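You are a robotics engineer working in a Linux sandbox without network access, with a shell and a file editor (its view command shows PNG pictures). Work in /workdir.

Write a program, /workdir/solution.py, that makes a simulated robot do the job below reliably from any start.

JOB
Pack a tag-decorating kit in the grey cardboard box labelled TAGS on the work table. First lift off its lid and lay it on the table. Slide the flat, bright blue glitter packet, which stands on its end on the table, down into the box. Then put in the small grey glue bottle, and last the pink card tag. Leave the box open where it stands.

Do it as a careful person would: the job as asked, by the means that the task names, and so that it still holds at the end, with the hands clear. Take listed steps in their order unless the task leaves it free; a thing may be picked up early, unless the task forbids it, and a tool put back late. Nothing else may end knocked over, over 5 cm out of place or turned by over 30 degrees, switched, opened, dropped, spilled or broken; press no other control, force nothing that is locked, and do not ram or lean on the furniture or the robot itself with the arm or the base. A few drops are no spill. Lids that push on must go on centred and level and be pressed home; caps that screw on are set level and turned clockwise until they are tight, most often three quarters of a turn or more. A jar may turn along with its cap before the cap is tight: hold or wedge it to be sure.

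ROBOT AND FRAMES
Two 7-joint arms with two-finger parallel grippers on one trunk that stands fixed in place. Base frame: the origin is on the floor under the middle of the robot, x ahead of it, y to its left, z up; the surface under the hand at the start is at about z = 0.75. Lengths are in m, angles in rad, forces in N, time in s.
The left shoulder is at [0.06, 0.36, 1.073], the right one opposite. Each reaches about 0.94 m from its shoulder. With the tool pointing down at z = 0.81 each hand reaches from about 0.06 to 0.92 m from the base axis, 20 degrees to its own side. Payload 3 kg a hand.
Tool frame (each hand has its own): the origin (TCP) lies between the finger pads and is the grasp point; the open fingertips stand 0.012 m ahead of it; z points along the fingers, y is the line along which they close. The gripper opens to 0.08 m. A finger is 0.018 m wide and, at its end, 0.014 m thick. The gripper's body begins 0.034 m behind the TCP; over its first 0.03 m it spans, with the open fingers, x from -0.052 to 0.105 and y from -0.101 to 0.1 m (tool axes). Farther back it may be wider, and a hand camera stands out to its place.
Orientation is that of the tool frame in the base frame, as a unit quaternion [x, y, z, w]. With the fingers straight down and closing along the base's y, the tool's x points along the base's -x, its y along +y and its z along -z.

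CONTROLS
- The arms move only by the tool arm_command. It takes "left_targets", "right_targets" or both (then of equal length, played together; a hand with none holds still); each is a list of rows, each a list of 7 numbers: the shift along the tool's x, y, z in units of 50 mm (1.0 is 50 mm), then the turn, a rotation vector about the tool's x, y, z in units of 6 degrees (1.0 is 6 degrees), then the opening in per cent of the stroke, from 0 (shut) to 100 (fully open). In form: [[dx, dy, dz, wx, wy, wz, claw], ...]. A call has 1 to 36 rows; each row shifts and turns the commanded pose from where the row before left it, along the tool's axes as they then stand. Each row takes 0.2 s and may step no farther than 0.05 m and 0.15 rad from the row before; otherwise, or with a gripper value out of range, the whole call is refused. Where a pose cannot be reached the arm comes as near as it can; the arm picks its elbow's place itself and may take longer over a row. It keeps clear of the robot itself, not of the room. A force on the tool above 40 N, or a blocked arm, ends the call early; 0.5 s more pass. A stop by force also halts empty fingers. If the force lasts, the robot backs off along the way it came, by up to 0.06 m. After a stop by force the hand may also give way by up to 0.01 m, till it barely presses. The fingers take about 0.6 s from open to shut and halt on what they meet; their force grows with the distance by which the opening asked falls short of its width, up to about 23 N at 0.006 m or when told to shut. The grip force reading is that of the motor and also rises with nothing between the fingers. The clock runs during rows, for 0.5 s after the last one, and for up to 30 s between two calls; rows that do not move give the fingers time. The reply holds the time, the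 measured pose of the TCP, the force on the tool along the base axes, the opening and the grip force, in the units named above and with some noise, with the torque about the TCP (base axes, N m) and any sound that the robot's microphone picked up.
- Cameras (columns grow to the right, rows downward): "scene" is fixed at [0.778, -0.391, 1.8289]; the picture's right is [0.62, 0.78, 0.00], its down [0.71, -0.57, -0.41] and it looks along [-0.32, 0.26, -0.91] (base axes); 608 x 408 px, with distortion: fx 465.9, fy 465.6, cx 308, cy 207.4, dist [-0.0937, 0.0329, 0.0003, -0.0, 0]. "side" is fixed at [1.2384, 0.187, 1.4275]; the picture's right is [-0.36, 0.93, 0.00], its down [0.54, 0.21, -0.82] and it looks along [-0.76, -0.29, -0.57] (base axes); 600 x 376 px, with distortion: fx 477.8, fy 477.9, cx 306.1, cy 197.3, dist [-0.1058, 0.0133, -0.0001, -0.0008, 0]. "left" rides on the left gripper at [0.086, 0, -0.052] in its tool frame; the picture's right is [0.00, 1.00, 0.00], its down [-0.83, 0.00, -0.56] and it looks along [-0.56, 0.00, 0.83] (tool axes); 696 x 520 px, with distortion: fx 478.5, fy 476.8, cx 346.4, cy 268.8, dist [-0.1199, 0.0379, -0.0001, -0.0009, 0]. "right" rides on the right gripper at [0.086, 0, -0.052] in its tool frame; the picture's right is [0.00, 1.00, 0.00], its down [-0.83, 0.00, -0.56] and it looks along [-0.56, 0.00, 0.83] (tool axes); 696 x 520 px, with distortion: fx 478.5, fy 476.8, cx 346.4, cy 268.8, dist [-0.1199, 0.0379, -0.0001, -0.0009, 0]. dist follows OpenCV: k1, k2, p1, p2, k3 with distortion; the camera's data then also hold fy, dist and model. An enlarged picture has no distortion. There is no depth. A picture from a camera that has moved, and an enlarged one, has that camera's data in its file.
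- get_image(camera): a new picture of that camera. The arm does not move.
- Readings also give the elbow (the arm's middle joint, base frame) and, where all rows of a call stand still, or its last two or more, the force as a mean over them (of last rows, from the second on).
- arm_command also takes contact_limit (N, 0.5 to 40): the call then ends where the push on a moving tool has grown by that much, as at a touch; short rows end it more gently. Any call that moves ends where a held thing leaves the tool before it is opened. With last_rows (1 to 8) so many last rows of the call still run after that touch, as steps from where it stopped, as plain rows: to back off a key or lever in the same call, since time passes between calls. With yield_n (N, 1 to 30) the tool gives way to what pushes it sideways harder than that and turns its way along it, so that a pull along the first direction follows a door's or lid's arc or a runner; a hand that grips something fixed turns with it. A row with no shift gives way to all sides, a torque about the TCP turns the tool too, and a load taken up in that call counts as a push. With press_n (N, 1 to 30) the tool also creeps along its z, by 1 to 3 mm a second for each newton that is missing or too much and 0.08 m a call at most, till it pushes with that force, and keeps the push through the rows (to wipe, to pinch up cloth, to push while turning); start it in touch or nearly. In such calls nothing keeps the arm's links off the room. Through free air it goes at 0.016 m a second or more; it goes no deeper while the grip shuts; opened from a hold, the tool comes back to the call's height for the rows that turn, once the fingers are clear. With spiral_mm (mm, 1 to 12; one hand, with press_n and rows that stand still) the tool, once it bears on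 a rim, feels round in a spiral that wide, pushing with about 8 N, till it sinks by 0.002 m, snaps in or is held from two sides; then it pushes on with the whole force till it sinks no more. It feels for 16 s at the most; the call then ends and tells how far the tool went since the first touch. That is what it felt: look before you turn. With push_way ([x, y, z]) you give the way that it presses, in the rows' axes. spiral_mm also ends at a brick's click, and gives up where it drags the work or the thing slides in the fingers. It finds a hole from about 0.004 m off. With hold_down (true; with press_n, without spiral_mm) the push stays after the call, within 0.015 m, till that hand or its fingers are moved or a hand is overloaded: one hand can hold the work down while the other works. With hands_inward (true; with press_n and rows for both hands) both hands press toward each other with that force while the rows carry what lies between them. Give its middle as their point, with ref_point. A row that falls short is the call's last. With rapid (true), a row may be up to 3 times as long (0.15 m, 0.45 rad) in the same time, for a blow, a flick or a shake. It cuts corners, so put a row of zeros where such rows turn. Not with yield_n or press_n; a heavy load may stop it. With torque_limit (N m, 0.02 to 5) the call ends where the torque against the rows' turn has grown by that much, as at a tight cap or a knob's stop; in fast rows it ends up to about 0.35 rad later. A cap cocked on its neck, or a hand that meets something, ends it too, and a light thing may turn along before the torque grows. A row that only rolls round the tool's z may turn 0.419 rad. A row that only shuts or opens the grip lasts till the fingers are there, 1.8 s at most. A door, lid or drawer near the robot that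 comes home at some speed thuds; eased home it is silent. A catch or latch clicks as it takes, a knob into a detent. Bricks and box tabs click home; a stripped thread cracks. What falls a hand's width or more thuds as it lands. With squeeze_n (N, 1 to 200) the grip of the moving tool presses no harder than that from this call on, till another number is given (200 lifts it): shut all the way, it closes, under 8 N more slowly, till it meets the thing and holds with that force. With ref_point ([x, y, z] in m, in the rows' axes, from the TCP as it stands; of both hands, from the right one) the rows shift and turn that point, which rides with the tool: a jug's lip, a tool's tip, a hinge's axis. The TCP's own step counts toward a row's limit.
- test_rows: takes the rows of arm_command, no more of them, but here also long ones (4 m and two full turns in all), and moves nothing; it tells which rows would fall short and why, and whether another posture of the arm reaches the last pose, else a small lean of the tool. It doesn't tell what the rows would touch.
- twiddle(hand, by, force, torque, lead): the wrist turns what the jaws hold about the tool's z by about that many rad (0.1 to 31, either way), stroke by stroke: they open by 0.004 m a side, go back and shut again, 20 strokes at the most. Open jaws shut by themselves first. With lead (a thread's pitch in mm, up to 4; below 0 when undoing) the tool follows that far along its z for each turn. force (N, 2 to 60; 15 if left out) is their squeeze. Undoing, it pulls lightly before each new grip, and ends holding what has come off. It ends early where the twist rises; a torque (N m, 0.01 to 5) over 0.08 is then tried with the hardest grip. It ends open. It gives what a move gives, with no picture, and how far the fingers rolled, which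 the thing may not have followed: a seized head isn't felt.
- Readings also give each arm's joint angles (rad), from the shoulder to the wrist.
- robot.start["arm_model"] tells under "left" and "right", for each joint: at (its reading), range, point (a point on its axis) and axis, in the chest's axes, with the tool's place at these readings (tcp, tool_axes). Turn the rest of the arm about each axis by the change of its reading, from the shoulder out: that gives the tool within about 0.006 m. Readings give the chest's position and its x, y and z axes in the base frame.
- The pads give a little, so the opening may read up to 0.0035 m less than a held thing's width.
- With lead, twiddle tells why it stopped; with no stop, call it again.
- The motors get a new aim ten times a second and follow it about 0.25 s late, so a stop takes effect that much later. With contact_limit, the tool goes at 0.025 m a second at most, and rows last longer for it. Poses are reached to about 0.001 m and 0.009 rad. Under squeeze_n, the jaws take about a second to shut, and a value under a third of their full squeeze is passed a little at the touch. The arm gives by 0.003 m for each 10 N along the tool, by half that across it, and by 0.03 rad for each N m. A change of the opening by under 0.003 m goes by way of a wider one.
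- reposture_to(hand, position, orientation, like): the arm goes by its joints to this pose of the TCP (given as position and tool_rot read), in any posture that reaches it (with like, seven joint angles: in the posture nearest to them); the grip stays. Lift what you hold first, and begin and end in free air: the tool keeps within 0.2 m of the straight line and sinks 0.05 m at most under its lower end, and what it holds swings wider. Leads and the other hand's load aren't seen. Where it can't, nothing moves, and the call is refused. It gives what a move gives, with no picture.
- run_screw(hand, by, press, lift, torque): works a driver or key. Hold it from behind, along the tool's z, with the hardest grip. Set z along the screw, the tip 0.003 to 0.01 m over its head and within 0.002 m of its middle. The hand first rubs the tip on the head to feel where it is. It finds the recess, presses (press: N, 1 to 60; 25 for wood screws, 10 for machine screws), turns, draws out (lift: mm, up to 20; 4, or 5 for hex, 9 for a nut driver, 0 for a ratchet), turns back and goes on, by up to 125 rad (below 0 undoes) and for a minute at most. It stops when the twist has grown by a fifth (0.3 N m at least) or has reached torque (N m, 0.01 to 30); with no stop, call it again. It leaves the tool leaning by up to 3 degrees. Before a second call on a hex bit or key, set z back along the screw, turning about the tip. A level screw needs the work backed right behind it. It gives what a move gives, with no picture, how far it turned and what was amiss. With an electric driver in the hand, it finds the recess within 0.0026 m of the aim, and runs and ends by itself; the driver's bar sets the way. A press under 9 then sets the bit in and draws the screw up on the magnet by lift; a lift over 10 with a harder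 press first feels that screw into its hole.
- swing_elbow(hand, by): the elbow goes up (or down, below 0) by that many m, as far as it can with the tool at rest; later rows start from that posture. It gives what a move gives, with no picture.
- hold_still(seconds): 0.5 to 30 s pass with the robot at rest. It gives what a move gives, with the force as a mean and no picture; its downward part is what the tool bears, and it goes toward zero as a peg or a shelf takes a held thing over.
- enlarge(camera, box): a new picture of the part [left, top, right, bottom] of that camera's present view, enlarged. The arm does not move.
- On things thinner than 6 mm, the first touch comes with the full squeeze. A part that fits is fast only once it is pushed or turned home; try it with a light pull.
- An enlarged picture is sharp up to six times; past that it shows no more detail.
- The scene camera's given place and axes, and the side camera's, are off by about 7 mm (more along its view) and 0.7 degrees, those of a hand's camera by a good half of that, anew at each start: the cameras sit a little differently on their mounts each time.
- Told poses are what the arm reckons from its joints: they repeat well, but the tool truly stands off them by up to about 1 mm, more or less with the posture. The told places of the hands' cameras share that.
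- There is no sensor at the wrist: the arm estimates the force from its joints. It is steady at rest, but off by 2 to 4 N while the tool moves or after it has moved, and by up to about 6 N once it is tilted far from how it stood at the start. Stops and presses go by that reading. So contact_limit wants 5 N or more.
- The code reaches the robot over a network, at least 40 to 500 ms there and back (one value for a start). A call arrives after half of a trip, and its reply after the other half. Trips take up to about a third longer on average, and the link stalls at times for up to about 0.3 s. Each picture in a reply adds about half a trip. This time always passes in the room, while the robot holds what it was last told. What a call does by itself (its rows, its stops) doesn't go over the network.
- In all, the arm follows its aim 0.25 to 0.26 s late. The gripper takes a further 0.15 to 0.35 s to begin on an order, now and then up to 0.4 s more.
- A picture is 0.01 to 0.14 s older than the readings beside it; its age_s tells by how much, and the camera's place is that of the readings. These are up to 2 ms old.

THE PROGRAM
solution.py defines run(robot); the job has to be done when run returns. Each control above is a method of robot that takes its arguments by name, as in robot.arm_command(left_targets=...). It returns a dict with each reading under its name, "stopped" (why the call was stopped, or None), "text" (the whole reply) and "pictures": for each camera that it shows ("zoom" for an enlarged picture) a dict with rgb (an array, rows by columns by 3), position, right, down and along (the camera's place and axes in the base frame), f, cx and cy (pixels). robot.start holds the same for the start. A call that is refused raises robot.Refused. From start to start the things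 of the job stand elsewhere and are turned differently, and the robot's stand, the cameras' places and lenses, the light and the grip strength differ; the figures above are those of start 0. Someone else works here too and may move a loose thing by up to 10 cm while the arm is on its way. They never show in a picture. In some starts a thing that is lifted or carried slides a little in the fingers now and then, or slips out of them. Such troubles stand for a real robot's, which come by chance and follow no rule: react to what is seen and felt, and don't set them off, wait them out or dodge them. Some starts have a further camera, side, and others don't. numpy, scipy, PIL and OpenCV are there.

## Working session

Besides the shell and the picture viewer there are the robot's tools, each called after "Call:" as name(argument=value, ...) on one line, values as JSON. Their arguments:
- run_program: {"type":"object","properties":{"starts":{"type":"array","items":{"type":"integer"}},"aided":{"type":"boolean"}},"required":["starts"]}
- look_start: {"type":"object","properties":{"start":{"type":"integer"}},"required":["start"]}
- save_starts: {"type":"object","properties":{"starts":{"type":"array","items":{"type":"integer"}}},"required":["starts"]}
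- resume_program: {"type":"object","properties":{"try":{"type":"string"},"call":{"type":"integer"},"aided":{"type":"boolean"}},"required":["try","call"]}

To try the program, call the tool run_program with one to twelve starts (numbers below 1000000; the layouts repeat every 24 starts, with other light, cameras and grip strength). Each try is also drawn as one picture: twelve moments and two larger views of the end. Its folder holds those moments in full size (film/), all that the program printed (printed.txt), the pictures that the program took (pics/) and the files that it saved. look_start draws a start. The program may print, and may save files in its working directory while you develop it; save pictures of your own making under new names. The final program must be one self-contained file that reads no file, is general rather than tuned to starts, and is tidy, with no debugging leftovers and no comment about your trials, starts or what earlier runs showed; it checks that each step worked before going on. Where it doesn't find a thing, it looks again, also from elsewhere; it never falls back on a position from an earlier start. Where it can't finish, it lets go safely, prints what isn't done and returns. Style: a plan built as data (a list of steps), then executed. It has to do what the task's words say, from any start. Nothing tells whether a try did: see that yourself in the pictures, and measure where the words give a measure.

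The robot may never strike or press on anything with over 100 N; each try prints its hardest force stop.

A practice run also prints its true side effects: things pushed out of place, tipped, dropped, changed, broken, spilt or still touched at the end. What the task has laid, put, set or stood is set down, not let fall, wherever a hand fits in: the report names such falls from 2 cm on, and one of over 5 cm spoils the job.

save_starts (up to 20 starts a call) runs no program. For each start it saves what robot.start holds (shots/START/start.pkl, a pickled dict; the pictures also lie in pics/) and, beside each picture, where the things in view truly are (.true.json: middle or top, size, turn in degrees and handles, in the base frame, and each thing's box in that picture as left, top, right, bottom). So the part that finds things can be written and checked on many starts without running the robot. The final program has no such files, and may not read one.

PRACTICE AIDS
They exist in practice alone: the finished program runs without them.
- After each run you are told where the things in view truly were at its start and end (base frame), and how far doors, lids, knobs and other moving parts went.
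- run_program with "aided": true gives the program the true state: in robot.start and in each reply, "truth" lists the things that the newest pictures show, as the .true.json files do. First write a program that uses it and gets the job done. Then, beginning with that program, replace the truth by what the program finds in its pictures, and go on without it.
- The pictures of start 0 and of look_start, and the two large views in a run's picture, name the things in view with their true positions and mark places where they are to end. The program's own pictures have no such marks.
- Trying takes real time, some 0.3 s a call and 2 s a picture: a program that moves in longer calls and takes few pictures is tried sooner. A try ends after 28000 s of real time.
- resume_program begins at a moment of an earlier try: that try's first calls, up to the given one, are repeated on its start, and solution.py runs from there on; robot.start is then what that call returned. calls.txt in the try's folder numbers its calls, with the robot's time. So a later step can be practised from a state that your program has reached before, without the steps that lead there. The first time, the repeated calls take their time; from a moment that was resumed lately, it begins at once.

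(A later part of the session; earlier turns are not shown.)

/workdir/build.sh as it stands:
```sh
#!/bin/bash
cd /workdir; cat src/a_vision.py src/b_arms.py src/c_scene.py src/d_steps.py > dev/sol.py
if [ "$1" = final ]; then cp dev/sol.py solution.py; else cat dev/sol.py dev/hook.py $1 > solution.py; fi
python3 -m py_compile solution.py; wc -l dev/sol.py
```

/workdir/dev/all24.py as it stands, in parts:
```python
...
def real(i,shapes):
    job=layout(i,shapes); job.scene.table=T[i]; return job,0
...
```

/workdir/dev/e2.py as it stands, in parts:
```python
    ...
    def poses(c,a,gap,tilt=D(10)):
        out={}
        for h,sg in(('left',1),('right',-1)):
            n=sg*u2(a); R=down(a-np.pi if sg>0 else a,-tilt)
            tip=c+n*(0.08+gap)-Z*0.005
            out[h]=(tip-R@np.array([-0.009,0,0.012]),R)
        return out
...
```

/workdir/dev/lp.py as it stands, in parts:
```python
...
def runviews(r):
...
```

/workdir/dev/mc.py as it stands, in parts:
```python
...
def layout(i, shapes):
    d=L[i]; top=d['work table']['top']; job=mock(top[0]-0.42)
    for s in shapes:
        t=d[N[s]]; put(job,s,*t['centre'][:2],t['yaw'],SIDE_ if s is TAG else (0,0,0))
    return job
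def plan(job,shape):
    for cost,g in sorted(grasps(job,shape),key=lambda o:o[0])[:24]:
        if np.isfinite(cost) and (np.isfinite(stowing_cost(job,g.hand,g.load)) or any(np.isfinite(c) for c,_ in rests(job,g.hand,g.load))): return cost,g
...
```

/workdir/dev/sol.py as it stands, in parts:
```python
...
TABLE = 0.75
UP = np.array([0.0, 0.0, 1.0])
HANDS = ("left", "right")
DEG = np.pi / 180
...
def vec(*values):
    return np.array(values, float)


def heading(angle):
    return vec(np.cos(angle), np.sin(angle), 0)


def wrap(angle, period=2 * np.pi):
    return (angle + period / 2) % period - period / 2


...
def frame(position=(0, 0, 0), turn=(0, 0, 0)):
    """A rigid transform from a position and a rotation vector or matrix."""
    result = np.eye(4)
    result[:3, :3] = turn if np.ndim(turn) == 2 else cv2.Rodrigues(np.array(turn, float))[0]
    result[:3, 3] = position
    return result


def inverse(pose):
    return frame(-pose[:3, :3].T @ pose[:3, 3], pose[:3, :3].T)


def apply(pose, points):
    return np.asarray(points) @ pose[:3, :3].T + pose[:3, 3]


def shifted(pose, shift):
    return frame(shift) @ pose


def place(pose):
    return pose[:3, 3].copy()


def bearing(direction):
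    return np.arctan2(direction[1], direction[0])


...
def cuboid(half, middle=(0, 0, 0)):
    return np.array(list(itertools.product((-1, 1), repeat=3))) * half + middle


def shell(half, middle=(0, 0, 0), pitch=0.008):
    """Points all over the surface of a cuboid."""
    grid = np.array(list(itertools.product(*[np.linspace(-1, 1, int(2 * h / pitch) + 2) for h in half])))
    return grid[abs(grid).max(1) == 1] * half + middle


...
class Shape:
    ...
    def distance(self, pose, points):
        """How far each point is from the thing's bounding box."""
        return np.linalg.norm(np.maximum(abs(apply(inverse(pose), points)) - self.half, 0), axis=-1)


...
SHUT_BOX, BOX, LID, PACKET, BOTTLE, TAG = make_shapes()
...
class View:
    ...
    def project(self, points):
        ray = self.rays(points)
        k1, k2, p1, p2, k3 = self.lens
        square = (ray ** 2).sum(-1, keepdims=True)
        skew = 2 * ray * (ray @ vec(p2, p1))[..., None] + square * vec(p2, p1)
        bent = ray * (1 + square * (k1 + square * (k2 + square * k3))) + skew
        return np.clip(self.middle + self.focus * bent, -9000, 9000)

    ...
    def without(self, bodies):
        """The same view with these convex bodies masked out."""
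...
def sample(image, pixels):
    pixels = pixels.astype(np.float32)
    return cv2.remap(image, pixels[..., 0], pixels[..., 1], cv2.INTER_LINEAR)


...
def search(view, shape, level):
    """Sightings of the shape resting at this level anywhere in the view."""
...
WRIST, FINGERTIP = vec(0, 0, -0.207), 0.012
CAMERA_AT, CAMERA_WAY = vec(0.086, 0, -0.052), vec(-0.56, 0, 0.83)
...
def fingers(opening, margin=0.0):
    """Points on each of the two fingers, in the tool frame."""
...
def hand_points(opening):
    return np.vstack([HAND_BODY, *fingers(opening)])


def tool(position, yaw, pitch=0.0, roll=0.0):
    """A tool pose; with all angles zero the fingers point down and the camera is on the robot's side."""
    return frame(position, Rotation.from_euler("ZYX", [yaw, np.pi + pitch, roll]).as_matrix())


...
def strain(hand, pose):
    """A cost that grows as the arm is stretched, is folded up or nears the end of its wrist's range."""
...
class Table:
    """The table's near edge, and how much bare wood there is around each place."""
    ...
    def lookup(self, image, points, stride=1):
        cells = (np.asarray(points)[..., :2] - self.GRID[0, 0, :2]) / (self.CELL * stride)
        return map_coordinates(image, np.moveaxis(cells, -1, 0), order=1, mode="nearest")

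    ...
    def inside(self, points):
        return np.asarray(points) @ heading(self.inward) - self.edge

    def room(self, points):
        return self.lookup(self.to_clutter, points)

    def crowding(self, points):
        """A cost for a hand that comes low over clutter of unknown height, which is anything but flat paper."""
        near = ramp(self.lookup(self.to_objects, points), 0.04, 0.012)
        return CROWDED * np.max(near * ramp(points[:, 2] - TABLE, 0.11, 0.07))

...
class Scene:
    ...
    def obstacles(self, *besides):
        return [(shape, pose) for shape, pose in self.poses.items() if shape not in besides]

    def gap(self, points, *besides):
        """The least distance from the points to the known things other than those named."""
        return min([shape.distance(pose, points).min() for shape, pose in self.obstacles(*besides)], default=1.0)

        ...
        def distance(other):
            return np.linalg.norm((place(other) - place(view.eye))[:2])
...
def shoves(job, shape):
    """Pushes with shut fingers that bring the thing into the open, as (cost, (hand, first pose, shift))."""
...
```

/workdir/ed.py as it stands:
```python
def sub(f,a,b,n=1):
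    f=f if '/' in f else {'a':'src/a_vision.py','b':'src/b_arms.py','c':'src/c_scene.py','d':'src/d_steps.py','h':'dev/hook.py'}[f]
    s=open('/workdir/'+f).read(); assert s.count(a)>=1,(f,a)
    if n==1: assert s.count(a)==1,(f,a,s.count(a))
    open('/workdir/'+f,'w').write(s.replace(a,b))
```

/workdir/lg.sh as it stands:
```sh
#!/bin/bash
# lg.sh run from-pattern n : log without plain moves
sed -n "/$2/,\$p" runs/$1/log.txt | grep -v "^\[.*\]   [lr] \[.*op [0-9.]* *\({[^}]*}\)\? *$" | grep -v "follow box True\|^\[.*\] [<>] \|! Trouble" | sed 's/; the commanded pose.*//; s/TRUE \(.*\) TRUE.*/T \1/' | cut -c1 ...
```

```bash
cd /workdir && ./lg.sh 027_start126 "FORCED DROP" 40; echo; ./lg.sh 027_start121 "FORCED DROP" 50; ls runs/027_start126 | head -40; cat dev/lp.py
```

```text
[ 143.6 c67] FORCED DROP glitter packet -0.5
[ 143.6 c67] TROUBLE forced drop
[ 143.6 c68]    SOUND 1, 0.0], [0.0001, 1.0, -0.0001], [0.0, 0.0001, 1.0]] heard: thud
[ 173.5 c85] follow glitter packet False m0.30 s1.00 [811.1 663.4 785.5] x-71.7 up0 moved 0.0 TRUE [-406. -222.   20.] -36.0 tilt 90
[ 177.3 c87] follow glitter packet False m0.25 s1.00 [811.1 663.4 785.5] x-71.7 up0 moved 0.0 TRUE [-406. -222.   20.] -36.0 tilt 90
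[ 181.6 c89] follow glitter packet True m0.70 s1.00 [596.2 562.4 770. ] x3.0 up0 moved 4.2 TRUE [-406. -222.   20.] -36.0 tilt 90
[ 183.7 c91] follow glitter packet True m0.69 s1.00 [595.8 562.5 770. ] x3.0 up0 moved 0.4 TRUE [-406. -222.   20.] -36.0 tilt 90
[ 196.1 c95] follow glitter packet True m0.63 s0.81 [595.9 563.5 770. ] x3.2 up0 moved 1.0 TRUE [-406. -222.   20.] -36.0 tilt 90
[ 199.5 c97]   l [599.8 498.5 801.9] [-87.3  45.    0.7] err [  2.  -27.   27.9] 0.3 F [ 0.6 -2.6  2.6] op 0.0799 {'contact_limit': 8} stopped in row 1 (left hand): touch
[ 199.5 c97] TROUBLE the fingers met something on their way to the glitter packet
[ 207.7 c100] follow glitter packet True m0.69 s1.00 [595.9 564.2 770. ] x3.0 up0 moved 0.7 TRUE [-406. -222.   20.] -36.0 tilt 90
[ 209.8 c102] follow glitter packet True m0.69 s1.00 [595.8 564.3 770. ] x3.0 up0 moved 0.2 TRUE [-406. -222.   20.] -36.0 tilt 90
[ 222.2 c106] follow glitter packet True m0.63 s0.81 [596. 565. 770.] x3.1 up0 moved 0.7 TRUE [-406. -222.   20.] -36.0 tilt 90
[ 227.9 c110]   l [600.  500.  801.1] [-86.2  45.   -0.3] err [  1.7 -27.3  27.7] 0.3 F [ 1.4 -1.   0.7] op 0.0799 {'contact_limit': 8} stopped in row 1 (left hand): touc
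[ 227.9 c110] TROUBLE the fingers met something on their way to the glitter packet
[ 236.2 c113] follow glitter packet True m0.69 s1.00 [597.3 567.4 770. ] x1.8 up0 moved 2.7 TRUE [-406. -222.   20.] -36.0 tilt 90
[ 238.3 c115] follow glitter packet True m0.70 s1.00 [597.3 567.3 770. ] x1.9 up0 moved 0.1 TRUE [-406. -222.   20.] -36.0 tilt 90
[ 250.6 c119] follow glitter packet True m0.64 s0.81 [597.7 568.2 770. ] x1.8 up0 moved 1.0 TRUE [-406. -222.   20.] -36.0 tilt 90
[ 254.0 c121]   l [599.7 502.5 802. ] [-88.3  45.    0.2] err [  0.7 -27.5  28.1] 0.1 F [ 1.8 -1.3 -0.3] op 0.0799 {'contact_limit': 8} stopped in row 1 (left hand): touc
[ 254.0 c121] TROUBLE the fingers met something on their way to the glitter packet
[ 262.2 c124] follow glitter packet True m0.69 s1.00 [597.9 568.3 770. ] x1.1 up0 moved 0.2 TRUE [-406. -222.   20.] -36.0 tilt 90

[ 153.1 c70] FORCED DROP glitter packet 0.3
[ 153.1 c70] TROUBLE forced drop
[ 153.1 c71]    SOUND 1, 0.0], [0.0001, 1.0, -0.0001], [0.0, 0.0001, 1.0]] heard: thud
[ 169.3 c79] follow glitter packet True m0.69 s1.00 [515.7 607.7 770. ] x3.0 up0 moved 6.9 TRUE [ 174. -317.   20.] 116.0 tilt 90
[ 171.4 c81] follow glitter packet True m0.68 s1.00 [516.3 607.9 770. ] x3.0 up0 moved 0.5 TRUE [ 174. -317.   20.] 116.0 tilt 90
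[ 184.3 c85] follow glitter packet True m0.63 s0.81 [510.3 608.6 770. ] x2.8 up0 moved 6.0 TRUE [ 174. -317.   20.] 116.0 tilt 90
[ 187.1 c88] follow glitter packet True m0.62 s0.81 [510.8 608.7 770. ] x2.8 up0 moved 0.5 TRUE [ 174. -317.   20.] 116.0 tilt 90
[ 189.6 c89]   l [513.4 543.3 801.6] [-87.   45.1  -0.3] err [  1.3 -27.3  27.6] 0.3 F [-0.4 -3.9 -0.5] op 0.08 {'contact_limit': 8} stopped in row 1 (left hand): touch [
[ 189.6 c89] TROUBLE the fingers met something on their way to the glitter packet
[ 198.1 c92] follow glitter packet True m0.69 s1.00 [517.1 610.  770. ] x3.3 up0 moved 6.4 TRUE [ 174. -317.   20.] 116.0 tilt 90
[ 200.3 c94] follow glitter packet True m0.68 s1.00 [517.1 609.7 770. ] x3.3 up0 moved 0.3 TRUE [ 174. -317.   20.] 116.0 tilt 90
[ 213.2 c98] follow glitter packet True m0.64 s0.81 [510.9 610.7 770. ] x3.1 up0 moved 6.2 TRUE [ 174. -317.   20.] 116.0 tilt 90
[ 216.1 c101] follow glitter packet True m0.63 s0.81 [511.9 610.4 770. ] x3.2 up0 moved 1.0 TRUE [ 174. -317.   20.] 116.0 tilt 90
[ 220.9 c104]   l [515.2 545.8 801.3] [-86.5  45.3  -0.2] err [  1.2 -26.7  27.1] 0.2 F [ 0.2 -4.7 -1.5] op 0.08 {'contact_limit': 8} stopped in row 1 (left hand): touch 
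[ 220.9 c104] TROUBLE the fingers met something on their way to the glitter packet
[ 229.4 c107] follow glitter packet True m0.69 s1.00 [517.6 612.4 770. ] x4.1 up0 moved 6.1 TRUE [ 174. -317.   20.] 116.0 tilt 90
[ 231.6 c109] follow glitter packet True m0.69 s1.00 [517.1 612.  770. ] x4.2 up0 moved 0.6 TRUE [ 174. -317.   20.] 116.0 tilt 90
[ 244.4 c113] follow glitter packet True m0.63 s0.81 [511.3 612.7 770. ] x4.0 up0 moved 5.9 TRUE [ 174. -317.   20.] 116.0 tilt 90
[ 247.3 c116] follow glitter packet True m0.62 s0.81 [511.7 612.5 770. ] x4.0 up0 moved 0.5 TRUE [ 174. -317.   20.] 116.0 tilt 90
[ 249.7 c117]   l [516.  547.  801.9] [-85.8  44.7  -0.1] err [  2.  -27.7  27.9] 0.2 F [-1.8 -3.9 -0.3] op 0.08 {'contact_limit': 8} stopped in row 1 (left hand): touch 
[ 249.7 c117] TROUBLE the fingers met something on their way to the glitter packet
[ 258.3 c120] follow glitter packet True m0.67 s1.00 [518.5 614.9 770. ] x3.2 up0 moved 7.2 TRUE [ 174. -317.   20.] 116.0 tilt 90
calls.txt
dbg_085_weak_packet.jpg
dbg_087_weak_packet.jpg
dbg_089_weak_packet.jpg
dbg_091_weak_packet.jpg
dbg_095_weak_packet.jpg
dbg_100_weak_packet.jpg
dbg_102_weak_packet.jpg
dbg_106_weak_packet.jpg
dbg_113_weak_packet.jpg
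dbg_115_weak_packet.jpg
dbg_119_weak_packet.jpg
dbg_124_weak_packet.jpg
film
film.png
log.txt
pics
printed.txt
room.jpg
solution.py
import sys,json,glob,re,cv2,numpy as np
sys.path.insert(0,'/workdir/dev'); import sol; from sol import *
np.set_printoptions(precision=1,suppress=True,linewidth=200)
def pic(f):
    d=json.load(open(f[:-4]+'.json')); d['rgb']=cv2.imread(f)[:,:,::-1].copy(); return d
def runviews(r):
    cams={h:Camera() for h in HANDS}; fs=[f for f in sorted(glob.glob(f'/workdir/runs/{r}/pics/*.png')) if '/000_' not in f]
    V=[View(pic(f),cams[f[:-4].split('_')[-1]]) for f in fs]
    for v,f in zip(V,fs): v.name=f.split('/')[-1][:-4]
    for h in HANDS: learn_cast(cams[h],[v for v in V[:4] if v.camera is cams[h]])
    l=[l for l in open(f'/workdir/runs/{r}/log.txt') if '] edge ' in l]
    if l:
        for h,m in zip(HANDS,re.findall(r'array\(\[(.*?)\]\)',l[0])): cams[h].mount=np.array(m.split(','),float)/1000
    return V,cams
```

```bash
cd /workdir && cat mt.py; python3 mt.py pics/a.png 3 0.7 runs/027_start126/dbg_089_weak_packet.jpg runs/027_start126/dbg_095_weak_packet.jpg runs/027_start126/room.jpg; ./lg.sh 027_start132 "left the tool" 40
```

```text
import sys,cv2,numpy as np
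# usage: mt.py out cols scale files...
out,cols,sc=sys.argv[1],int(sys.argv[2]),float(sys.argv[3]); fs=sys.argv[4:]
ims=[cv2.imread(f) for f in fs]; ims=[cv2.resize(i,None,fx=sc,fy=sc,interpolation=cv2.INTER_AREA) for i in ims]
H=max(i.shape[0] for i in ims);W=max(i.shape[1] for i in ims)
rows=(len(ims)+cols-1)//cols; M=np.zeros((rows*H,cols*W,3),np.uint8)
for k,i in enumerate(ims):
    i=i.copy(); cv2.putText(i,fs[k].split('/')[-1][:-4],(3,14),0,0.45,(0,255,255),1)
    M[k//cols*H:k//cols*H+i.shape[0],k%cols*W:k%cols*W+i.shape[1]]=i
cv2.imwrite(out,M)
[ 152.1 c65]   r [ 551.7 -368.2 1030.8] [85.4 -0.   0.2] err [ 0.  -0.4  0.8] 0.2 F [ 0.  -2.1  0.6] op 0.0  stopped in row 6 (right hand): the held thing left the tool [
[ 152.1 c65] TROUBLE stopped in row 6 (right hand): the held thing left the tool
[ 169.1 c74] follow glitter packet True m0.74 s1.00 [ 607.4 -282.2  785.5] x-101.7 up-0 moved 0.6 TRUE [ 609. -283.  786.] 129.0 tilt 90
[ 171.6 c76] follow glitter packet True m0.71 s1.00 [ 607.4 -282.2  785.5] x-108.0 up-0 moved 0.0 TRUE [ 609. -283.  786.] 129.0 tilt 90
[ 171.6 c76] TROUBLE the glitter packet cannot be grasped where it is
[ 176.4 c77] TROUBLE the glitter packet cannot be pushed free
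[ 181.0 c79] follow glitter packet True m0.69 s1.00 [ 607.4 -282.3  785.5] x-112.7 up-0 moved 0.2 TRUE [ 609. -283.  786.] 129.0 tilt 90
[ 183.4 c81] follow glitter packet True m0.69 s1.00 [ 607.3 -282.3  785.5] x-115.1 up-0 moved 0.1 TRUE [ 609. -283.  786.] 129.0 tilt 90
[ 183.4 c81] TROUBLE the glitter packet cannot be grasped where it is
[ 188.2 c82] TROUBLE the glitter packet cannot be pushed free
[ 192.8 c84] follow glitter packet True m0.67 s1.00 [ 607.4 -282.   785.5] x-120.3 up-0 moved 0.3 TRUE [ 609. -283.  786.] 129.0 tilt 90
[ 195.2 c86] follow glitter packet True m0.69 s1.00 [ 607.4 -282.   785.5] x-123.0 up-0 moved 0.0 TRUE [ 609. -283.  786.] 129.0 tilt 90
[ 195.2 c86] TROUBLE the glitter packet cannot be grasped where it is
[ 200.0 c87] TROUBLE the glitter packet cannot be pushed free
[ 204.5 c89] follow glitter packet True m0.70 s1.00 [ 607.5 -282.2  785.5] x-122.3 up-0 moved 0.3 TRUE [ 609. -283.  786.] 129.0 tilt 90
```

View /workdir/pics/a.png

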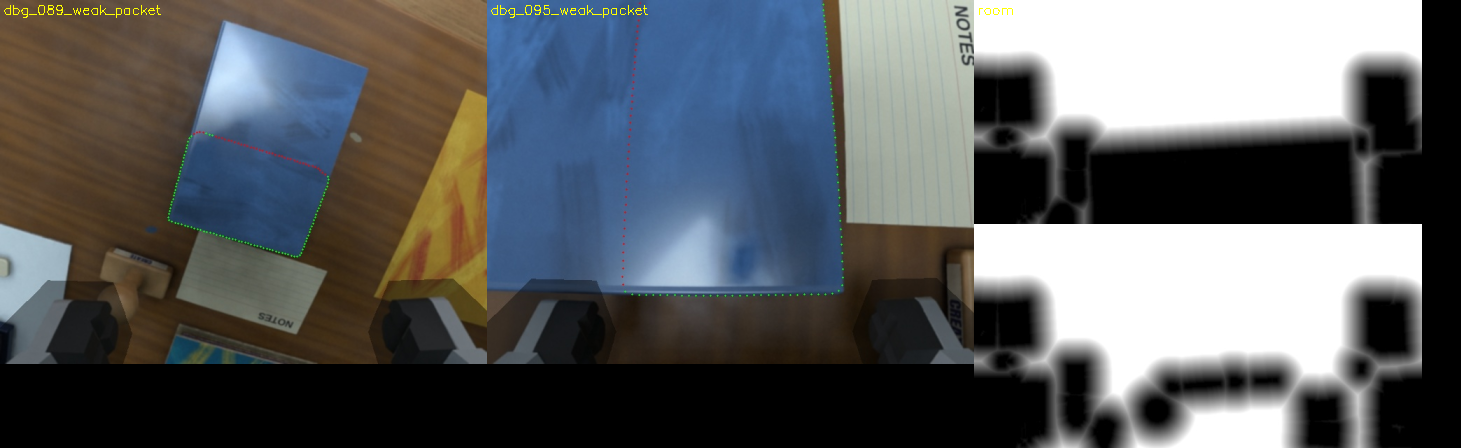

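```bash
cd /workdir && ls runs/027_start132 | head -30; python3 mt.py pics/a.png 3 0.7 $(ls runs/027_start132/dbg_07[46]*.jpg) $(ls runs/027_start132/dbg_079*.jpg); grep -n "c7[67]\]" runs/027_start132/log.txt | cut -c1-330 | head -30
```

```text
calls.txt
dbg_036_weak_box.jpg
dbg_039_weak_box.jpg
dbg_074_weak_packet.jpg
dbg_076_weak_packet.jpg
dbg_079_weak_packet.jpg
dbg_081_weak_packet.jpg
dbg_084_weak_packet.jpg
dbg_086_weak_packet.jpg
dbg_089_weak_packet.jpg
film
film.png
log.txt
pics
printed.txt
room.jpg
solution.py
85:[ 171.6 c76] follow glitter packet True m0.71 s1.00 [ 607.4 -282.2  785.5] x-108.0 up-0 moved 0.0 TRUE [ 609. -283.  786.] 129.0 tilt 90
86:[ 171.6 c76] > fetch
87:[ 171.6 c76] TROUBLE the glitter packet cannot be grasped where it is
88:[ 171.6 c76] > shove
89:[ 176.4 c77]   r [ 498.6 -599.7 1169.9] [-0.1  0.  -0.1] err [-1.4  0.3 -0.1] 0.2 F [ 1.2 -2.8  0.6] op 0.0801   
90:[ 176.4 c77] ! Trouble in shove the glitter packet cannot be pushed free
91:[ 176.4 c77] ! Trouble in fetch the glitter packet cannot be pushed free
92:[ 176.4 c77] TROUBLE the glitter packet cannot be pushed free
```

View /workdir/pics/a.png

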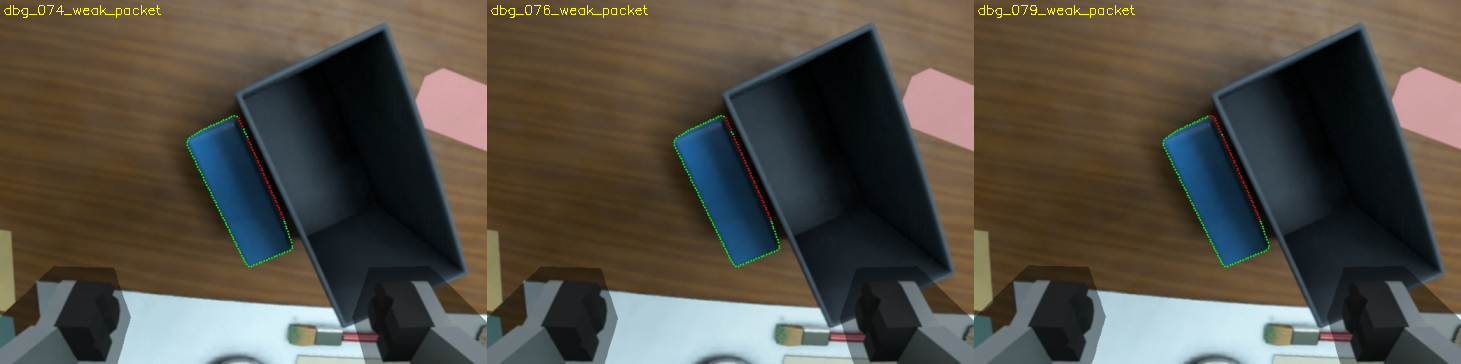

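```bash
cd /workdir && cat dev/mc2.py; cat dev/mc.py; cat dev/mktables.py; cat dev/all24.py; cat ed.py
```

```text
import sys; sys.path.insert(0,'/workdir/dev')
from mc import *
print([round(apply(tool((0,0,.022),0,p*DEG),hand_points(0.0))[:,2].min(),4) for p in (0,-22,25)])
rng=np.random.default_rng(int(sys.argv[1])); res={}
for k in range(int(sys.argv[2])):
    i=k%24
    for shape,tip,name in ((PACKET,SIDE_,'flat'),(PACKET,EDGE_,'edge'),(BOTTLE,SIDE_,'bottle')):
        job=layout(i,(BOX,PACKET,BOTTLE,TAG) if shape is PACKET else (BOX,BOTTLE,TAG)); sc=job.scene; p0=place(sc.poses[BOX])
        while True:
            p=p0+rng.uniform(.05,.2)*heading(rng.uniform(0,7)); put(job,shape,p[0],p[1],rng.uniform(0,360),tip)
            g=BOX.distance(sc.poses[BOX],apply(sc.poses[shape],shell(shape.half))).min()
            if sc.gap(apply(sc.poses[shape],shell(shape.half)),shape,TAG)>0.001 and g<.05 and sc.table.inside(p)>.02: break
        r='no'
        for n in range(3):
            if plan(job,shape): r=f'ok{n}'; break
            c,s=min(shoves(job,shape),key=lambda o:o[0],default=(np.inf,0))
            if not np.isfinite(c): break
            sc.poses[shape]=shifted(sc.poses[shape],s[2]*.85)
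        res.setdefault(name,[]).append(r)
for n,r in res.items(): print(n,{k:r.count(k) for k in sorted(set(r))})
import sys; sys.path.insert(0,'/workdir/dev')
from mock import *
L=pickle.load(open('/workdir/dev/layouts.pkl','rb'))
N={BOX:'grey tag box lid',PACKET:'blue glitter pack',BOTTLE:'small glue bottle',TAG:'pink card tag'}
def layout(i, shapes):
    d=L[i]; top=d['work table']['top']; job=mock(top[0]-0.42)
    for s in shapes:
        t=d[N[s]]; put(job,s,*t['centre'][:2],t['yaw'],SIDE_ if s is TAG else (0,0,0))
    return job
def plan(job,shape):
    for cost,g in sorted(grasps(job,shape),key=lambda o:o[0])[:24]:
        if np.isfinite(cost) and (np.isfinite(stowing_cost(job,g.hand,g.load)) or any(np.isfinite(c) for c,_ in rests(job,g.hand,g.load))): return cost,g
if __name__=='__main__':
    rng=np.random.default_rng(int(sys.argv[1])); res={}
    for k in range(int(sys.argv[2])):
        i=k%24
        for shape,tip,name in ((PACKET,SIDE_,'flat'),(PACKET,EDGE_,'edge'),(BOTTLE,SIDE_,'bottle')):
            job=layout(i,(BOX,PACKET,BOTTLE,TAG) if shape is PACKET else (BOX,BOTTLE,TAG)); p0=place(job.scene.poses[shape])
            while True:
                p=p0+rng.uniform(.03,.13)*heading(rng.uniform(0,7)); put(job,shape,p[0],p[1],rng.uniform(0,360),tip)
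                if job.scene.gap(apply(job.scene.poses[shape],shell(shape.half)),shape,TAG)>0.001: break
            if job.scene.table.inside(p)<0.005: r='floor'
            else:
                r='ok' if plan(job,shape) else 'no'
                if r=='no':
                    g=job.scene.gap(apply(job.scene.poses[shape],shell(shape.half)),shape,TAG); keep=job.scene.poses; job.scene.poses={shape:keep[shape],BOX:shifted(keep[BOX],UP*0)}
                    job.scene.gap=lambda *a:1.0
                    r='near' if plan(job,shape) else 'reach'; print(i,name,r,p[:2].round(3),round(g,3),flush=True)
            res.setdefault(name,[]).append(r)
    for n,r in res.items(): print(n,{k:r.count(k) for k in set(r)})
import sys; sys.path.insert(0,'/workdir/dev')
from lp import *
from mc import layout
T={}
cam=frame(CAMERA_AT,Rotation.from_matrix(np.column_stack([(0,1,0),(-.829,0,-.559),(-.559,0,.829)])).as_matrix())
for f in sorted(glob.glob('/workdir/runs/0[12]*_start*/log.txt'),reverse=True):
    r=f.split('/')[3]; i=int(r.split('start')[1])%24
    l=[l for l in open(f) if '] edge ' in l]
    if i in T or not l or int(r[:3])<15: continue
    n=int(re.search(r' c(\d+)\]',l[0])[1]); V=[v for v in runviews(r)[0] if int(v.name[:3])<=n]
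    V=[v.without(apply(v.told@inverse(cam),fg) for fg in fingers(.08,.004)) for v in V]
    sc=layout(i,(BOX,PACKET,BOTTLE,TAG)).scene
    t=Table(V,[apply(p,cuboid(s.half+.012)) for s,p in sc.obstacles()]); t.views=[]; T[i]=t
pickle=__import__('pickle'); pickle.dump(T,open('/workdir/dev/tables.pkl','wb')); print(sorted(T))
cv2.imwrite('/workdir/pics/a.png',np.vstack([np.hstack([np.uint8(255*(T[i].to_clutter>0)*.5+127*(T[i].to_objects>0))[40:280:2,::2] for i in range(k,k+6)]) for k in range(0,24,6)]))
import sys; sys.path.insert(0,'/workdir/dev')
from mc import *
T=pickle.load(open('/workdir/dev/tables.pkl','rb'))
def real(i,shapes):
    job=layout(i,shapes); job.scene.table=T[i]; return job,0
if __name__=='__main__':
  for i in range(24):
    job,top=real(i,(BOX,PACKET,BOTTLE,TAG)); sc=job.scene; sc.poses[SHUT_BOX]=sc.poses.pop(BOX)
    c,pick=min(lid_pickups(sc),key=lambda o:o[0]); goal=lid_place(job,pick,[])
    cr=[sc.table.crowding(apply(holding(changed(goal,.012),h),LID_HAND)) for h in HANDS]
    s=f"{i:2d} pick {c:.1f} goal {(goal[:2]*1000).round()} {np.degrees(goal[3]):.0f} cost {lid_place_cost(sc,goal,pick):.1f} crowd {np.round(cr,1)}"
    sc.poses={BOX:sc.poses[SHUT_BOX],TAG:sc.poses[TAG],LID:lid_pose(goal)}
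    b=choose_berth(job); t=time.process_time(); s+=f" berth {b.hand[0]} {b.across:.2f}:"
    for k in range(12):
        if sc.table.inside(place(sc.poses[TAG]))<BRINK+.005 and abs(tag_axis(sc)-b.skew)<10*DEG: break
        try: st=next_stroke(job,b)
        except Trouble as e: s+=str(e); break
        s+=f" {st.hand[0]}{'T' if st.turn else 's'}{'!' if sc.table.crowding(apply(st.press,hand_points(st.opening)))>1 else ''}"
        sc.poses[TAG]=st.motion(1)@sc.poses[TAG]; job.arms.aim[st.hand]=st.press
    print(s,f'cpu {time.process_time()-t:.1f}',flush=True)
def sub(f,a,b,n=1):
    f=f if '/' in f else {'a':'src/a_vision.py','b':'src/b_arms.py','c':'src/c_scene.py','d':'src/d_steps.py','h':'dev/hook.py'}[f]
    s=open('/workdir/'+f).read(); assert s.count(a)>=1,(f,a)
    if n==1: assert s.count(a)==1,(f,a,s.count(a))
    open('/workdir/'+f,'w').write(s.replace(a,b))
```

```bash
cd /workdir && cat > /tmp/e1.py <<'EOF'
import sys; sys.path.insert(0,'/workdir')
from ed import sub
sub('d','''        for quarter, pitch in itertools.product(range(4), vec(0, -22, 25) * DEG):
            start = tool(tip, way + quarter * np.pi / 2, pitch)
            path = [shifted(start, by) for by in (0.08 * UP, *np.linspace(0 * shift, shift, 5), shift + 0.08 * UP)]
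            swept = np.vstack([apply(at, points) for at in path])
''','''        for quarter, pitch in itertools.product(range(4), vec(0, 25, 45, 60, -22, -45) * DEG):
            start = tool(tip, way + quarter * np.pi / 2, pitch)
            path = [shifted(start, by) for by in (0.08 * UP, *np.linspace(0 * shift, shift, 5), shift + 0.08 * UP)]
            if apply(start, points)[:, 2].min() < TABLE + 0.004 or min(strain(hand, start) for hand in HANDS) > 3:
                continue
            swept = np.vstack([apply(at, points) for at in path])
''')
EOF
python3 /tmp/e1.py; cp dev/sol.py /tmp/sol_old.py; time python3 dev/mc2.py 1 24; ./build.sh; time python3 dev/mc2.py 1 24; cat dev/mock.py
```

```text
[np.float64(0.01), np.float64(0.0069), np.float64(0.0067)]
flat {'ok0': 23, 'ok1': 1}
edge {'no': 2, 'ok0': 19, 'ok1': 3}
bottle {'no': 2, 'ok0': 18, 'ok1': 3, 'ok2': 1}
1760 dev/sol.py
[np.float64(0.01), np.float64(0.0069), np.float64(0.0067)]
flat {'ok0': 23, 'ok1': 1}
edge {'no': 2, 'ok0': 19, 'ok1': 3}
bottle {'no': 2, 'ok0': 18, 'ok1': 3, 'ok2': 1}
import sys, pickle, time
sys.path.insert(0, '/workdir/dev')
from sol import *
import sol
np.set_printoptions(precision=3, suppress=True, linewidth=200)
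class R:
    start = {f'{h}_{k}': v for h in HANDS for k, v in (('position', place(parked(h))), ('tool_rot', [0,1,0,0]), ('opening', .08))}
def mock(edge=0.41):
    job = Job(R()); job.arms.park = lambda *h: None; job.arms.can_follow = lambda p: True
    t = Table.__new__(Table); t.edge, t.inward = edge, 0.0
    G = Table.GRID
    clutter = (G[...,0] > edge + 0.32) | (G[...,1] > 0.49) | (G[...,1] < -0.62)
    t.to_clutter = t.to_objects = distance_transform_edt(~clutter) * Table.CELL
    job.scene.table = t
    return job
def put(job, shape, x, y, yaw, tip=(0,0,0)):
    job.scene.poses[shape] = shape.resting((x, y), frame(turn=UP*yaw*DEG) @ frame(turn=tip))
SIDE_, EDGE_ = (np.pi/2,0,0), (0,np.pi/2,0)
real	0m14.761s
user	0m14.663s
sys	0m0.137s

real	0m19.407s
user	0m19.366s
sys	0m0.106s
```

```bash
cd /workdir && cat > dev/mc3.py <<'EOF'
import sys; sys.path.insert(0,'/workdir/dev')
from all24 import *
rng=np.random.default_rng(int(sys.argv[1])); res={}; verbose=len(sys.argv)>3
for k in range(int(sys.argv[2])):
    i=k%24
    for shape,tip,name in ((PACKET,SIDE_,'flat'),(PACKET,EDGE_,'edge'),(PACKET,(0,0,0),'stand'),(BOTTLE,SIDE_,'bottle'),(BOTTLE,(0,0,0),'bstand')):
        job,_=real(i,(BOX,PACKET,BOTTLE,TAG) if shape is PACKET else (BOX,BOTTLE,TAG)); sc=job.scene; p0=place(sc.poses[BOX]); by=np.degrees(bearing(sc.poses[BOX][:3,0]))
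        while True:
            p=p0+rng.uniform(.05,.15)*heading(rng.uniform(0,7)); yaw=by+90*rng.integers(4)+rng.normal()*12; put(job,shape,p[0],p[1],yaw,tip)
            g=BOX.distance(sc.poses[BOX],apply(sc.poses[shape],shell(shape.half))).min()
            if sc.gap(apply(sc.poses[shape],shell(shape.half)),shape,TAG)>0.001 and g<.015 and sc.table.inside(p)>.02: break
        r='no'; t=time.process_time(); loc=apply(inverse(sc.poses[BOX]),p)[:2]
        for n in range(4):
            if plan(job,shape): r=f'ok{n}'; break
            c,s=min(shoves(job,shape),key=lambda o:o[0],default=(np.inf,0))
            if not np.isfinite(c): break
            sc.poses[shape]=shifted(sc.poses[shape],s[2]*.85)
        if r=='no' and verbose: print(i,name,n,p[:2],'box',p0[:2],round(by),'local',loc,round(wrap(yaw-by,180)),round(g,3),flush=True)
        res.setdefault(name,[]).append(r)
for n,r in res.items(): print(n,{k:r.count(k) for k in sorted(set(r))})
EOF
cp dev/sol.py /tmp/sol_new.py; cp /tmp/sol_old.py dev/sol.py; time python3 dev/mc3.py 1 48; ./build.sh; time python3 dev/mc3.py 1 48 v
```

```text
flat {'no': 6, 'ok0': 31, 'ok1': 8, 'ok2': 3}
edge {'no': 10, 'ok0': 37, 'ok1': 1}
stand {'ok0': 48}
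bottle {'no': 21, 'ok0': 26, 'ok1': 1}
bstand {'no': 4, 'ok0': 44}
1760 dev/sol.py
0 bottle 0 [0.62  0.009] box [ 0.552 -0.053] -132 local [-0.092  0.009] -2 0.001
2 bottle 0 [0.712 0.097] box [0.635 0.015] -96 local [-0.089  0.068] -8 0.004
2 bstand 0 [0.712 0.073] box [0.635 0.015] -96 local [-0.066  0.071] -21 0.012
4 bottle 0 [ 0.535 -0.179] box [ 0.57  -0.245] -133 local [-0.024 -0.07 ] -78 0.007
6 bottle 0 [ 0.45  -0.043] box [ 0.501 -0.105] -105 local [-0.047 -0.065] 76 0.003
8 bstand 0 [0.737 0.028] box [0.671 0.011] 106 local [-0.001 -0.068] 90 0.013
15 flat 0 [ 0.614 -0.305] box [ 0.535 -0.339] 97 local [ 0.024 -0.083] -87 0.003
15 bottle 1 [ 0.618 -0.422] box [ 0.535 -0.339] 97 local [-0.093 -0.072] 5 0.006
17 bottle 0 [ 0.565 -0.355] box [ 0.631 -0.333] -82 local [ 0.013 -0.069] -86 0.01
18 bottle 0 [ 0.493 -0.239] box [ 0.568 -0.274] -79 local [-0.049 -0.067] -85 0.008
19 bottle 0 [0.476 0.09 ] box [0.44  0.025] -37 local [-0.011  0.074] 72 0.006
20 edge 0 [ 0.55  -0.127] box [ 0.446 -0.186] -86 local [-0.051  0.108] 81 0.009
20 bottle 0 [ 0.525 -0.172] box [ 0.446 -0.186] -86 local [-0.009  0.08 ] 74 0.014
21 bottle 0 [ 0.52  -0.211] box [ 0.559 -0.146] 122 local [-0.034  0.067] -79 0.005
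23 flat 1 [ 0.595 -0.139] box [ 0.486 -0.136] -68 local [0.044 0.1  ] -3 0.001
0 bottle 0 [ 0.555 -0.16 ] box [ 0.552 -0.053] -132 local [0.077 0.074] -71 0.005
1 bottle 0 [ 0.509 -0.162] box [ 0.579 -0.214] 94 local [0.056 0.066] 67 0.001
2 edge 0 [0.713 0.033] box [0.635 0.015] -96 local [-0.026  0.076] 3 0.013
3 bottle 0 [ 0.477 -0.221] box [ 0.509 -0.17 ] -39 local [ 0.007 -0.06 ] -88 0.003
4 bottle 0 [ 0.591 -0.14 ] box [ 0.57  -0.245] -133 local [-0.091 -0.056] 1 0.002
7 flat 0 [ 0.503 -0.219] box [ 0.577 -0.128] 59 local [-0.117  0.017] -6 0.003
7 bottle 0 [ 0.497 -0.13 ] box [ 0.577 -0.128] 59 local [-0.043  0.067] 85 0.009
8 flat 0 [ 0.778 -0.02 ] box [0.671 0.011] 106 local [-0.059 -0.094] 78 0.014
12 flat 0 [ 0.456 -0.209] box [ 0.578 -0.222] 33 local [-0.095  0.077] -60 0.005
13 bottle 0 [ 0.766 -0.331] box [ 0.685 -0.374] 112 local [ 0.009 -0.091] 7 0.006
13 bstand 0 [ 0.768 -0.422] box [ 0.685 -0.374] 112 local [-0.075 -0.059] -89 0.004
16 bottle 0 [ 0.473 -0.147] box [ 0.533 -0.196] 47 local [-0.005  0.077] 78 0.013
17 bottle 0 [ 0.625 -0.235] box [ 0.631 -0.333] -82 local [-0.098  0.008] -6 0.005
18 bottle 0 [ 0.639 -0.354] box [ 0.568 -0.274] -79 local [0.092 0.055] 82 0.003
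21 flat 1 [ 0.617 -0.07 ] box [ 0.559 -0.146] 122 local [ 0.034 -0.09 ] 86 0.009
21 bottle 0 [ 0.514 -0.199] box [ 0.559 -0.146] 122 local [-0.021  0.067] -84 0.008
22 edge 0 [ 0.658 -0.132] box [ 0.615 -0.231] 51 local [0.104 0.029] -87 0.008
22 bottle 0 [ 0.562 -0.178] box [ 0.615 -0.231] 51 local [0.007 0.075] 81 0.013
23 edge 0 [ 0.555 -0.106] box [ 0.486 -0.136] -68 local [-0.002  0.076] 8 0.007
flat {'no': 6, 'ok0': 31, 'ok1': 8, 'ok2': 3}
edge {'no': 4, 'ok0': 37, 'ok1': 6, 'ok2': 1}
stand {'ok0': 48}
bottle {'no': 21, 'ok0': 26, 'ok1': 1}
bstand {'no': 3, 'ok0': 44, 'ok1': 1}
real	1m9.989s
user	1m8.804s
sys	0m0.580s

real	1m27.734s
user	1m27.265s
sys	0m0.535s
```

```bash
cd /workdir && cat > /tmp/e2.py <<'EOF'
import sys; sys.path.insert(0,'/workdir')
from ed import sub
sub('d','''        for quarter, pitch in itertools.product(range(4), vec(0, 25, 45, 60, -22, -45) * DEG):
            start = tool(tip, way + quarter * np.pi / 2, pitch)
''','''        for quarter, pitch in itertools.product(range(4), vec(0, 25, 45, 62, 70, -22, -45) * DEG):
            start = tool(tip, way + quarter * np.pi / 2, pitch)
            start = shifted(start, -0.01 * (quarter % 2) * np.sin(pitch) * heading(way + quarter * np.pi / 2) * SGN)
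''')
sub('d','HOVER = 0.042','HOVER = 0.042\nSGN = -1')
EOF
python3 /tmp/e2.py; ./build.sh; python3 - <<'EOF'
import sys; sys.path.insert(0,'/workdir/dev')
from sol import *
p=tool((0,0,0),0,60*DEG); print(apply(p,WRIST), apply(p,CAMERA_AT))
EOF
```

```text
1762 dev/sol.py
[0.17926726 0.         0.1035    ] [0.00203332 0.         0.10047818]
```

```bash
cd /workdir && cat > /tmp/e3.py <<'EOF'
import sys; sys.path.insert(0,'/workdir')
from ed import sub
sub('d','''            start = tool(tip, way + quarter * np.pi / 2, pitch)
            start = shifted(start, -0.01 * (quarter % 2) * np.sin(pitch) * heading(way + quarter * np.pi / 2) * SGN)
''','''            yaw = way + quarter * np.pi / 2
            start = tool(tip + 0.01 * (quarter % 2) * np.sin(pitch) * heading(yaw), yaw, pitch)
''')
sub('d','HOVER = 0.042\nSGN = -1','HOVER = 0.042')
EOF
python3 /tmp/e3.py; ./build.sh; time python3 dev/mc3.py 1 48 v
```

```text
1761 dev/sol.py
0 bottle 0 [0.62  0.009] box [ 0.552 -0.053] -132 local [-0.092  0.009] -2 0.001
2 bottle 1 [0.712 0.097] box [0.635 0.015] -96 local [-0.089  0.068] -8 0.004
2 bstand 0 [0.712 0.073] box [0.635 0.015] -96 local [-0.066  0.071] -21 0.012
4 bottle 0 [ 0.535 -0.179] box [ 0.57  -0.245] -133 local [-0.024 -0.07 ] -78 0.007
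6 bottle 0 [ 0.45  -0.043] box [ 0.501 -0.105] -105 local [-0.047 -0.065] 76 0.003
8 bstand 0 [0.737 0.028] box [0.671 0.011] 106 local [-0.001 -0.068] 90 0.013
15 flat 0 [ 0.614 -0.305] box [ 0.535 -0.339] 97 local [ 0.024 -0.083] -87 0.003
15 bottle 1 [ 0.618 -0.422] box [ 0.535 -0.339] 97 local [-0.093 -0.072] 5 0.006
17 bottle 0 [ 0.565 -0.355] box [ 0.631 -0.333] -82 local [ 0.013 -0.069] -86 0.01
18 bottle 0 [ 0.493 -0.239] box [ 0.568 -0.274] -79 local [-0.049 -0.067] -85 0.008
19 bottle 0 [0.476 0.09 ] box [0.44  0.025] -37 local [-0.011  0.074] 72 0.006
20 edge 0 [ 0.55  -0.127] box [ 0.446 -0.186] -86 local [-0.051  0.108] 81 0.009
20 bottle 1 [ 0.525 -0.172] box [ 0.446 -0.186] -86 local [-0.009  0.08 ] 74 0.014
21 bottle 0 [ 0.52  -0.211] box [ 0.559 -0.146] 122 local [-0.034  0.067] -79 0.005
23 flat 1 [ 0.595 -0.139] box [ 0.486 -0.136] -68 local [0.044 0.1  ] -3 0.001
0 bottle 0 [ 0.555 -0.16 ] box [ 0.552 -0.053] -132 local [0.077 0.074] -71 0.005
1 bottle 0 [ 0.509 -0.162] box [ 0.579 -0.214] 94 local [0.056 0.066] 67 0.001
2 edge 0 [0.713 0.033] box [0.635 0.015] -96 local [-0.026  0.076] 3 0.013
3 bottle 0 [ 0.477 -0.221] box [ 0.509 -0.17 ] -39 local [ 0.007 -0.06 ] -88 0.003
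4 bottle 0 [ 0.591 -0.14 ] box [ 0.57  -0.245] -133 local [-0.091 -0.056] 1 0.002
7 flat 0 [ 0.503 -0.219] box [ 0.577 -0.128] 59 local [-0.117  0.017] -6 0.003
7 bottle 0 [ 0.497 -0.13 ] box [ 0.577 -0.128] 59 local [-0.043  0.067] 85 0.009
8 flat 0 [ 0.778 -0.02 ] box [0.671 0.011] 106 local [-0.059 -0.094] 78 0.014
12 flat 0 [ 0.456 -0.209] box [ 0.578 -0.222] 33 local [-0.095  0.077] -60 0.005
13 bottle 0 [ 0.766 -0.331] box [ 0.685 -0.374] 112 local [ 0.009 -0.091] 7 0.006
13 bstand 0 [ 0.768 -0.422] box [ 0.685 -0.374] 112 local [-0.075 -0.059] -89 0.004
16 bottle 0 [ 0.473 -0.147] box [ 0.533 -0.196] 47 local [-0.005  0.077] 78 0.013
17 bottle 0 [ 0.625 -0.235] box [ 0.631 -0.333] -82 local [-0.098  0.008] -6 0.005
18 bottle 0 [ 0.639 -0.354] box [ 0.568 -0.274] -79 local [0.092 0.055] 82 0.003
21 flat 3 [ 0.617 -0.07 ] box [ 0.559 -0.146] 122 local [ 0.034 -0.09 ] 86 0.009
21 bottle 0 [ 0.514 -0.199] box [ 0.559 -0.146] 122 local [-0.021  0.067] -84 0.008
22 bottle 0 [ 0.562 -0.178] box [ 0.615 -0.231] 51 local [0.007 0.075] 81 0.013
23 edge 0 [ 0.555 -0.106] box [ 0.486 -0.136] -68 local [-0.002  0.076] 8 0.007
flat {'no': 6, 'ok0': 31, 'ok1': 9, 'ok2': 1, 'ok3': 1}
edge {'no': 3, 'ok0': 37, 'ok1': 7, 'ok2': 1}
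stand {'ok0': 48}
bottle {'no': 21, 'ok0': 26, 'ok1': 1}
bstand {'no': 3, 'ok0': 44, 'ok1': 1}
real	1m25.984s
user	1m25.698s
sys	0m0.468s
```

```bash
cd /workdir && cat > /tmp/e4.py <<'EOF'
import sys; sys.path.insert(0,'/workdir')
from ed import sub
sub('d','''    for way, length in itertools.product(np.arange(0, 360, 15) * DEG, (0.06, 0.1, 0.14)):
''','''    ways = bearing(scene.poses[BOX][:3, 0]) + np.arange(0, 360, 15) * DEG
    for way, length in itertools.product(ways, (0.06, 0.1, 0.14)):
''')
EOF
python3 /tmp/e4.py; ./build.sh; time python3 dev/mc3.py 1 48 v | tail -25;  cat > /tmp/t.py <<'EOF'
import sys; sys.path.insert(0,'/workdir/dev')
from all24 import *
job,_=real(3,(BOX,BOTTLE,TAG)); sc=job.scene; B=sc.poses[BOX]
p=apply(B,(0.007,-0.06,0)); by=bearing(B[:3,0]); put(job,BOTTLE,p[0],p[1],np.degrees(by)-90,SIDE_)
pts=hand_points(0.0)
for pitch in (45,55,62,70,78):
    yaw=by-np.pi/2; st=tool(vec(p[0],p[1],TABLE+.022)+.01*heading(yaw),yaw,pitch*DEG); P=apply(st,pts); d=BOX.distance(B,P)
    print(pitch,d.min().round(4),pts[d.argmin()],P[:,2].min().round(4),[strain(h,st) for h in HANDS],sc.table.crowding(P))
EOF
python3 /tmp/t.py
```

```text
1762 dev/sol.py
20 edge 0 [ 0.55  -0.127] box [ 0.446 -0.186] -86 local [-0.051  0.108] 81 0.009
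21 bottle 0 [ 0.52  -0.211] box [ 0.559 -0.146] 122 local [-0.034  0.067] -79 0.005
23 flat 1 [ 0.595 -0.139] box [ 0.486 -0.136] -68 local [0.044 0.1  ] -3 0.001
0 bottle 1 [ 0.555 -0.16 ] box [ 0.552 -0.053] -132 local [0.077 0.074] -71 0.005
1 bottle 0 [ 0.509 -0.162] box [ 0.579 -0.214] 94 local [0.056 0.066] 67 0.001
2 edge 0 [0.713 0.033] box [0.635 0.015] -96 local [-0.026  0.076] 3 0.013
3 bottle 0 [ 0.477 -0.221] box [ 0.509 -0.17 ] -39 local [ 0.007 -0.06 ] -88 0.003
4 bottle 0 [ 0.591 -0.14 ] box [ 0.57  -0.245] -133 local [-0.091 -0.056] 1 0.002
7 flat 0 [ 0.503 -0.219] box [ 0.577 -0.128] 59 local [-0.117  0.017] -6 0.003
7 bottle 0 [ 0.497 -0.13 ] box [ 0.577 -0.128] 59 local [-0.043  0.067] 85 0.009
8 flat 0 [ 0.778 -0.02 ] box [0.671 0.011] 106 local [-0.059 -0.094] 78 0.014
13 bottle 0 [ 0.766 -0.331] box [ 0.685 -0.374] 112 local [ 0.009 -0.091] 7 0.006
13 bstand 0 [ 0.768 -0.422] box [ 0.685 -0.374] 112 local [-0.075 -0.059] -89 0.004
17 bottle 0 [ 0.625 -0.235] box [ 0.631 -0.333] -82 local [-0.098  0.008] -6 0.005
18 bottle 0 [ 0.639 -0.354] box [ 0.568 -0.274] -79 local [0.092 0.055] 82 0.003
21 flat 3 [ 0.617 -0.07 ] box [ 0.559 -0.146] 122 local [ 0.034 -0.09 ] 86 0.009
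21 bottle 0 [ 0.514 -0.199] box [ 0.559 -0.146] 122 local [-0.021  0.067] -84 0.008
22 edge 0 [ 0.658 -0.132] box [ 0.615 -0.231] 51 local [0.104 0.029] -87 0.008
22 bottle 0 [ 0.562 -0.178] box [ 0.615 -0.231] 51 local [0.007 0.075] 81 0.013
23 edge 1 [ 0.555 -0.106] box [ 0.486 -0.136] -68 local [-0.002  0.076] 8 0.007
flat {'no': 4, 'ok0': 31, 'ok1': 11, 'ok2': 1, 'ok3': 1}
edge {'no': 4, 'ok0': 37, 'ok1': 7}
stand {'ok0': 48}
bottle {'no': 19, 'ok0': 26, 'ok1': 3}
bstand {'no': 3, 'ok0': 44, 'ok1': 1}
45 0.0 [ 0.079 -0.02  -0.032] 0.7561 [np.float64(0.9126020603123893), np.float64(inf)] 0.0
55 0.0 [ 0.099 -0.02  -0.032] 0.7489 [np.float64(inf), np.float64(inf)] 0.0
62 0.0075 [ 0.106  0.007 -0.032] 0.742 [np.float64(inf), np.float64(inf)] 0.0
70 0.0141 [ 0.011 -0.     0.012] 0.7348 [np.float64(inf), np.float64(inf)] 0.0
78 0.0151 [ 0.011 -0.     0.012] 0.7193 [np.float64(inf), np.float64(inf)] 0.0
real	1m31.600s
user	1m31.236s
sys	0m0.540s
```

```bash
cd /workdir && cat > /tmp/e5.py <<'EOF'
import sys; sys.path.insert(0,'/workdir')
from ed import sub
sub('d','vec(0, 25, 45, 62, 70, -22, -45)','vec(0, 25, 45, 60, -22, -45)')
EOF
python3 /tmp/e5.py; ./build.sh; cat > dev/fx.py <<'EOF'
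import sys; sys.path.insert(0,'/workdir/dev')
from lp import *
from mc import layout
cam=frame(CAMERA_AT,Rotation.from_matrix(np.column_stack([(0,1,0),(-.829,0,-.559),(-.559,0,.829)])).as_matrix())
def table(r):
    f=f'/workdir/runs/{r}/log.txt'; i=int(r.split('start')[1])%24
    l=[l for l in open(f) if '] edge ' in l]
    n=int(re.search(r' c(\d+)\]',l[0])[1]); A=runviews(r)[0]
    A=[v.without(apply(v.told@inverse(cam),fg) for fg in fingers(.08,.004)) for v in A]
    V=[v for v in A if int(v.name[:3])<=n][-20:]
    sc=layout(i,(BOX,PACKET,BOTTLE,TAG)).scene
    sc.table=Table(V,[apply(p,cuboid(s.half+.012)) for s,p in sc.obstacles()])
    return sc,V,[v for v in A if int(v.name[:3])>n]
if __name__=='__main__':
  for r,spot in (('027_start126',(.596,.562)),('027_start121',(.516,.608))):
    sc,V,W=table(r); t=sc.table; s=vec(*spot,TABLE)[None]
    print(r,len(V),t.room(s),t.lookup(t.tints['blue'],s),sum(sample(v.open,v.project(s)[None])[0,0] for v in V))
EOF
python3 dev/fx.py
```

```text
1762 dev/sol.py
027_start126 11 [0.] [1.] 1.0
027_start121 11 [0.] [1.] 1.0
```

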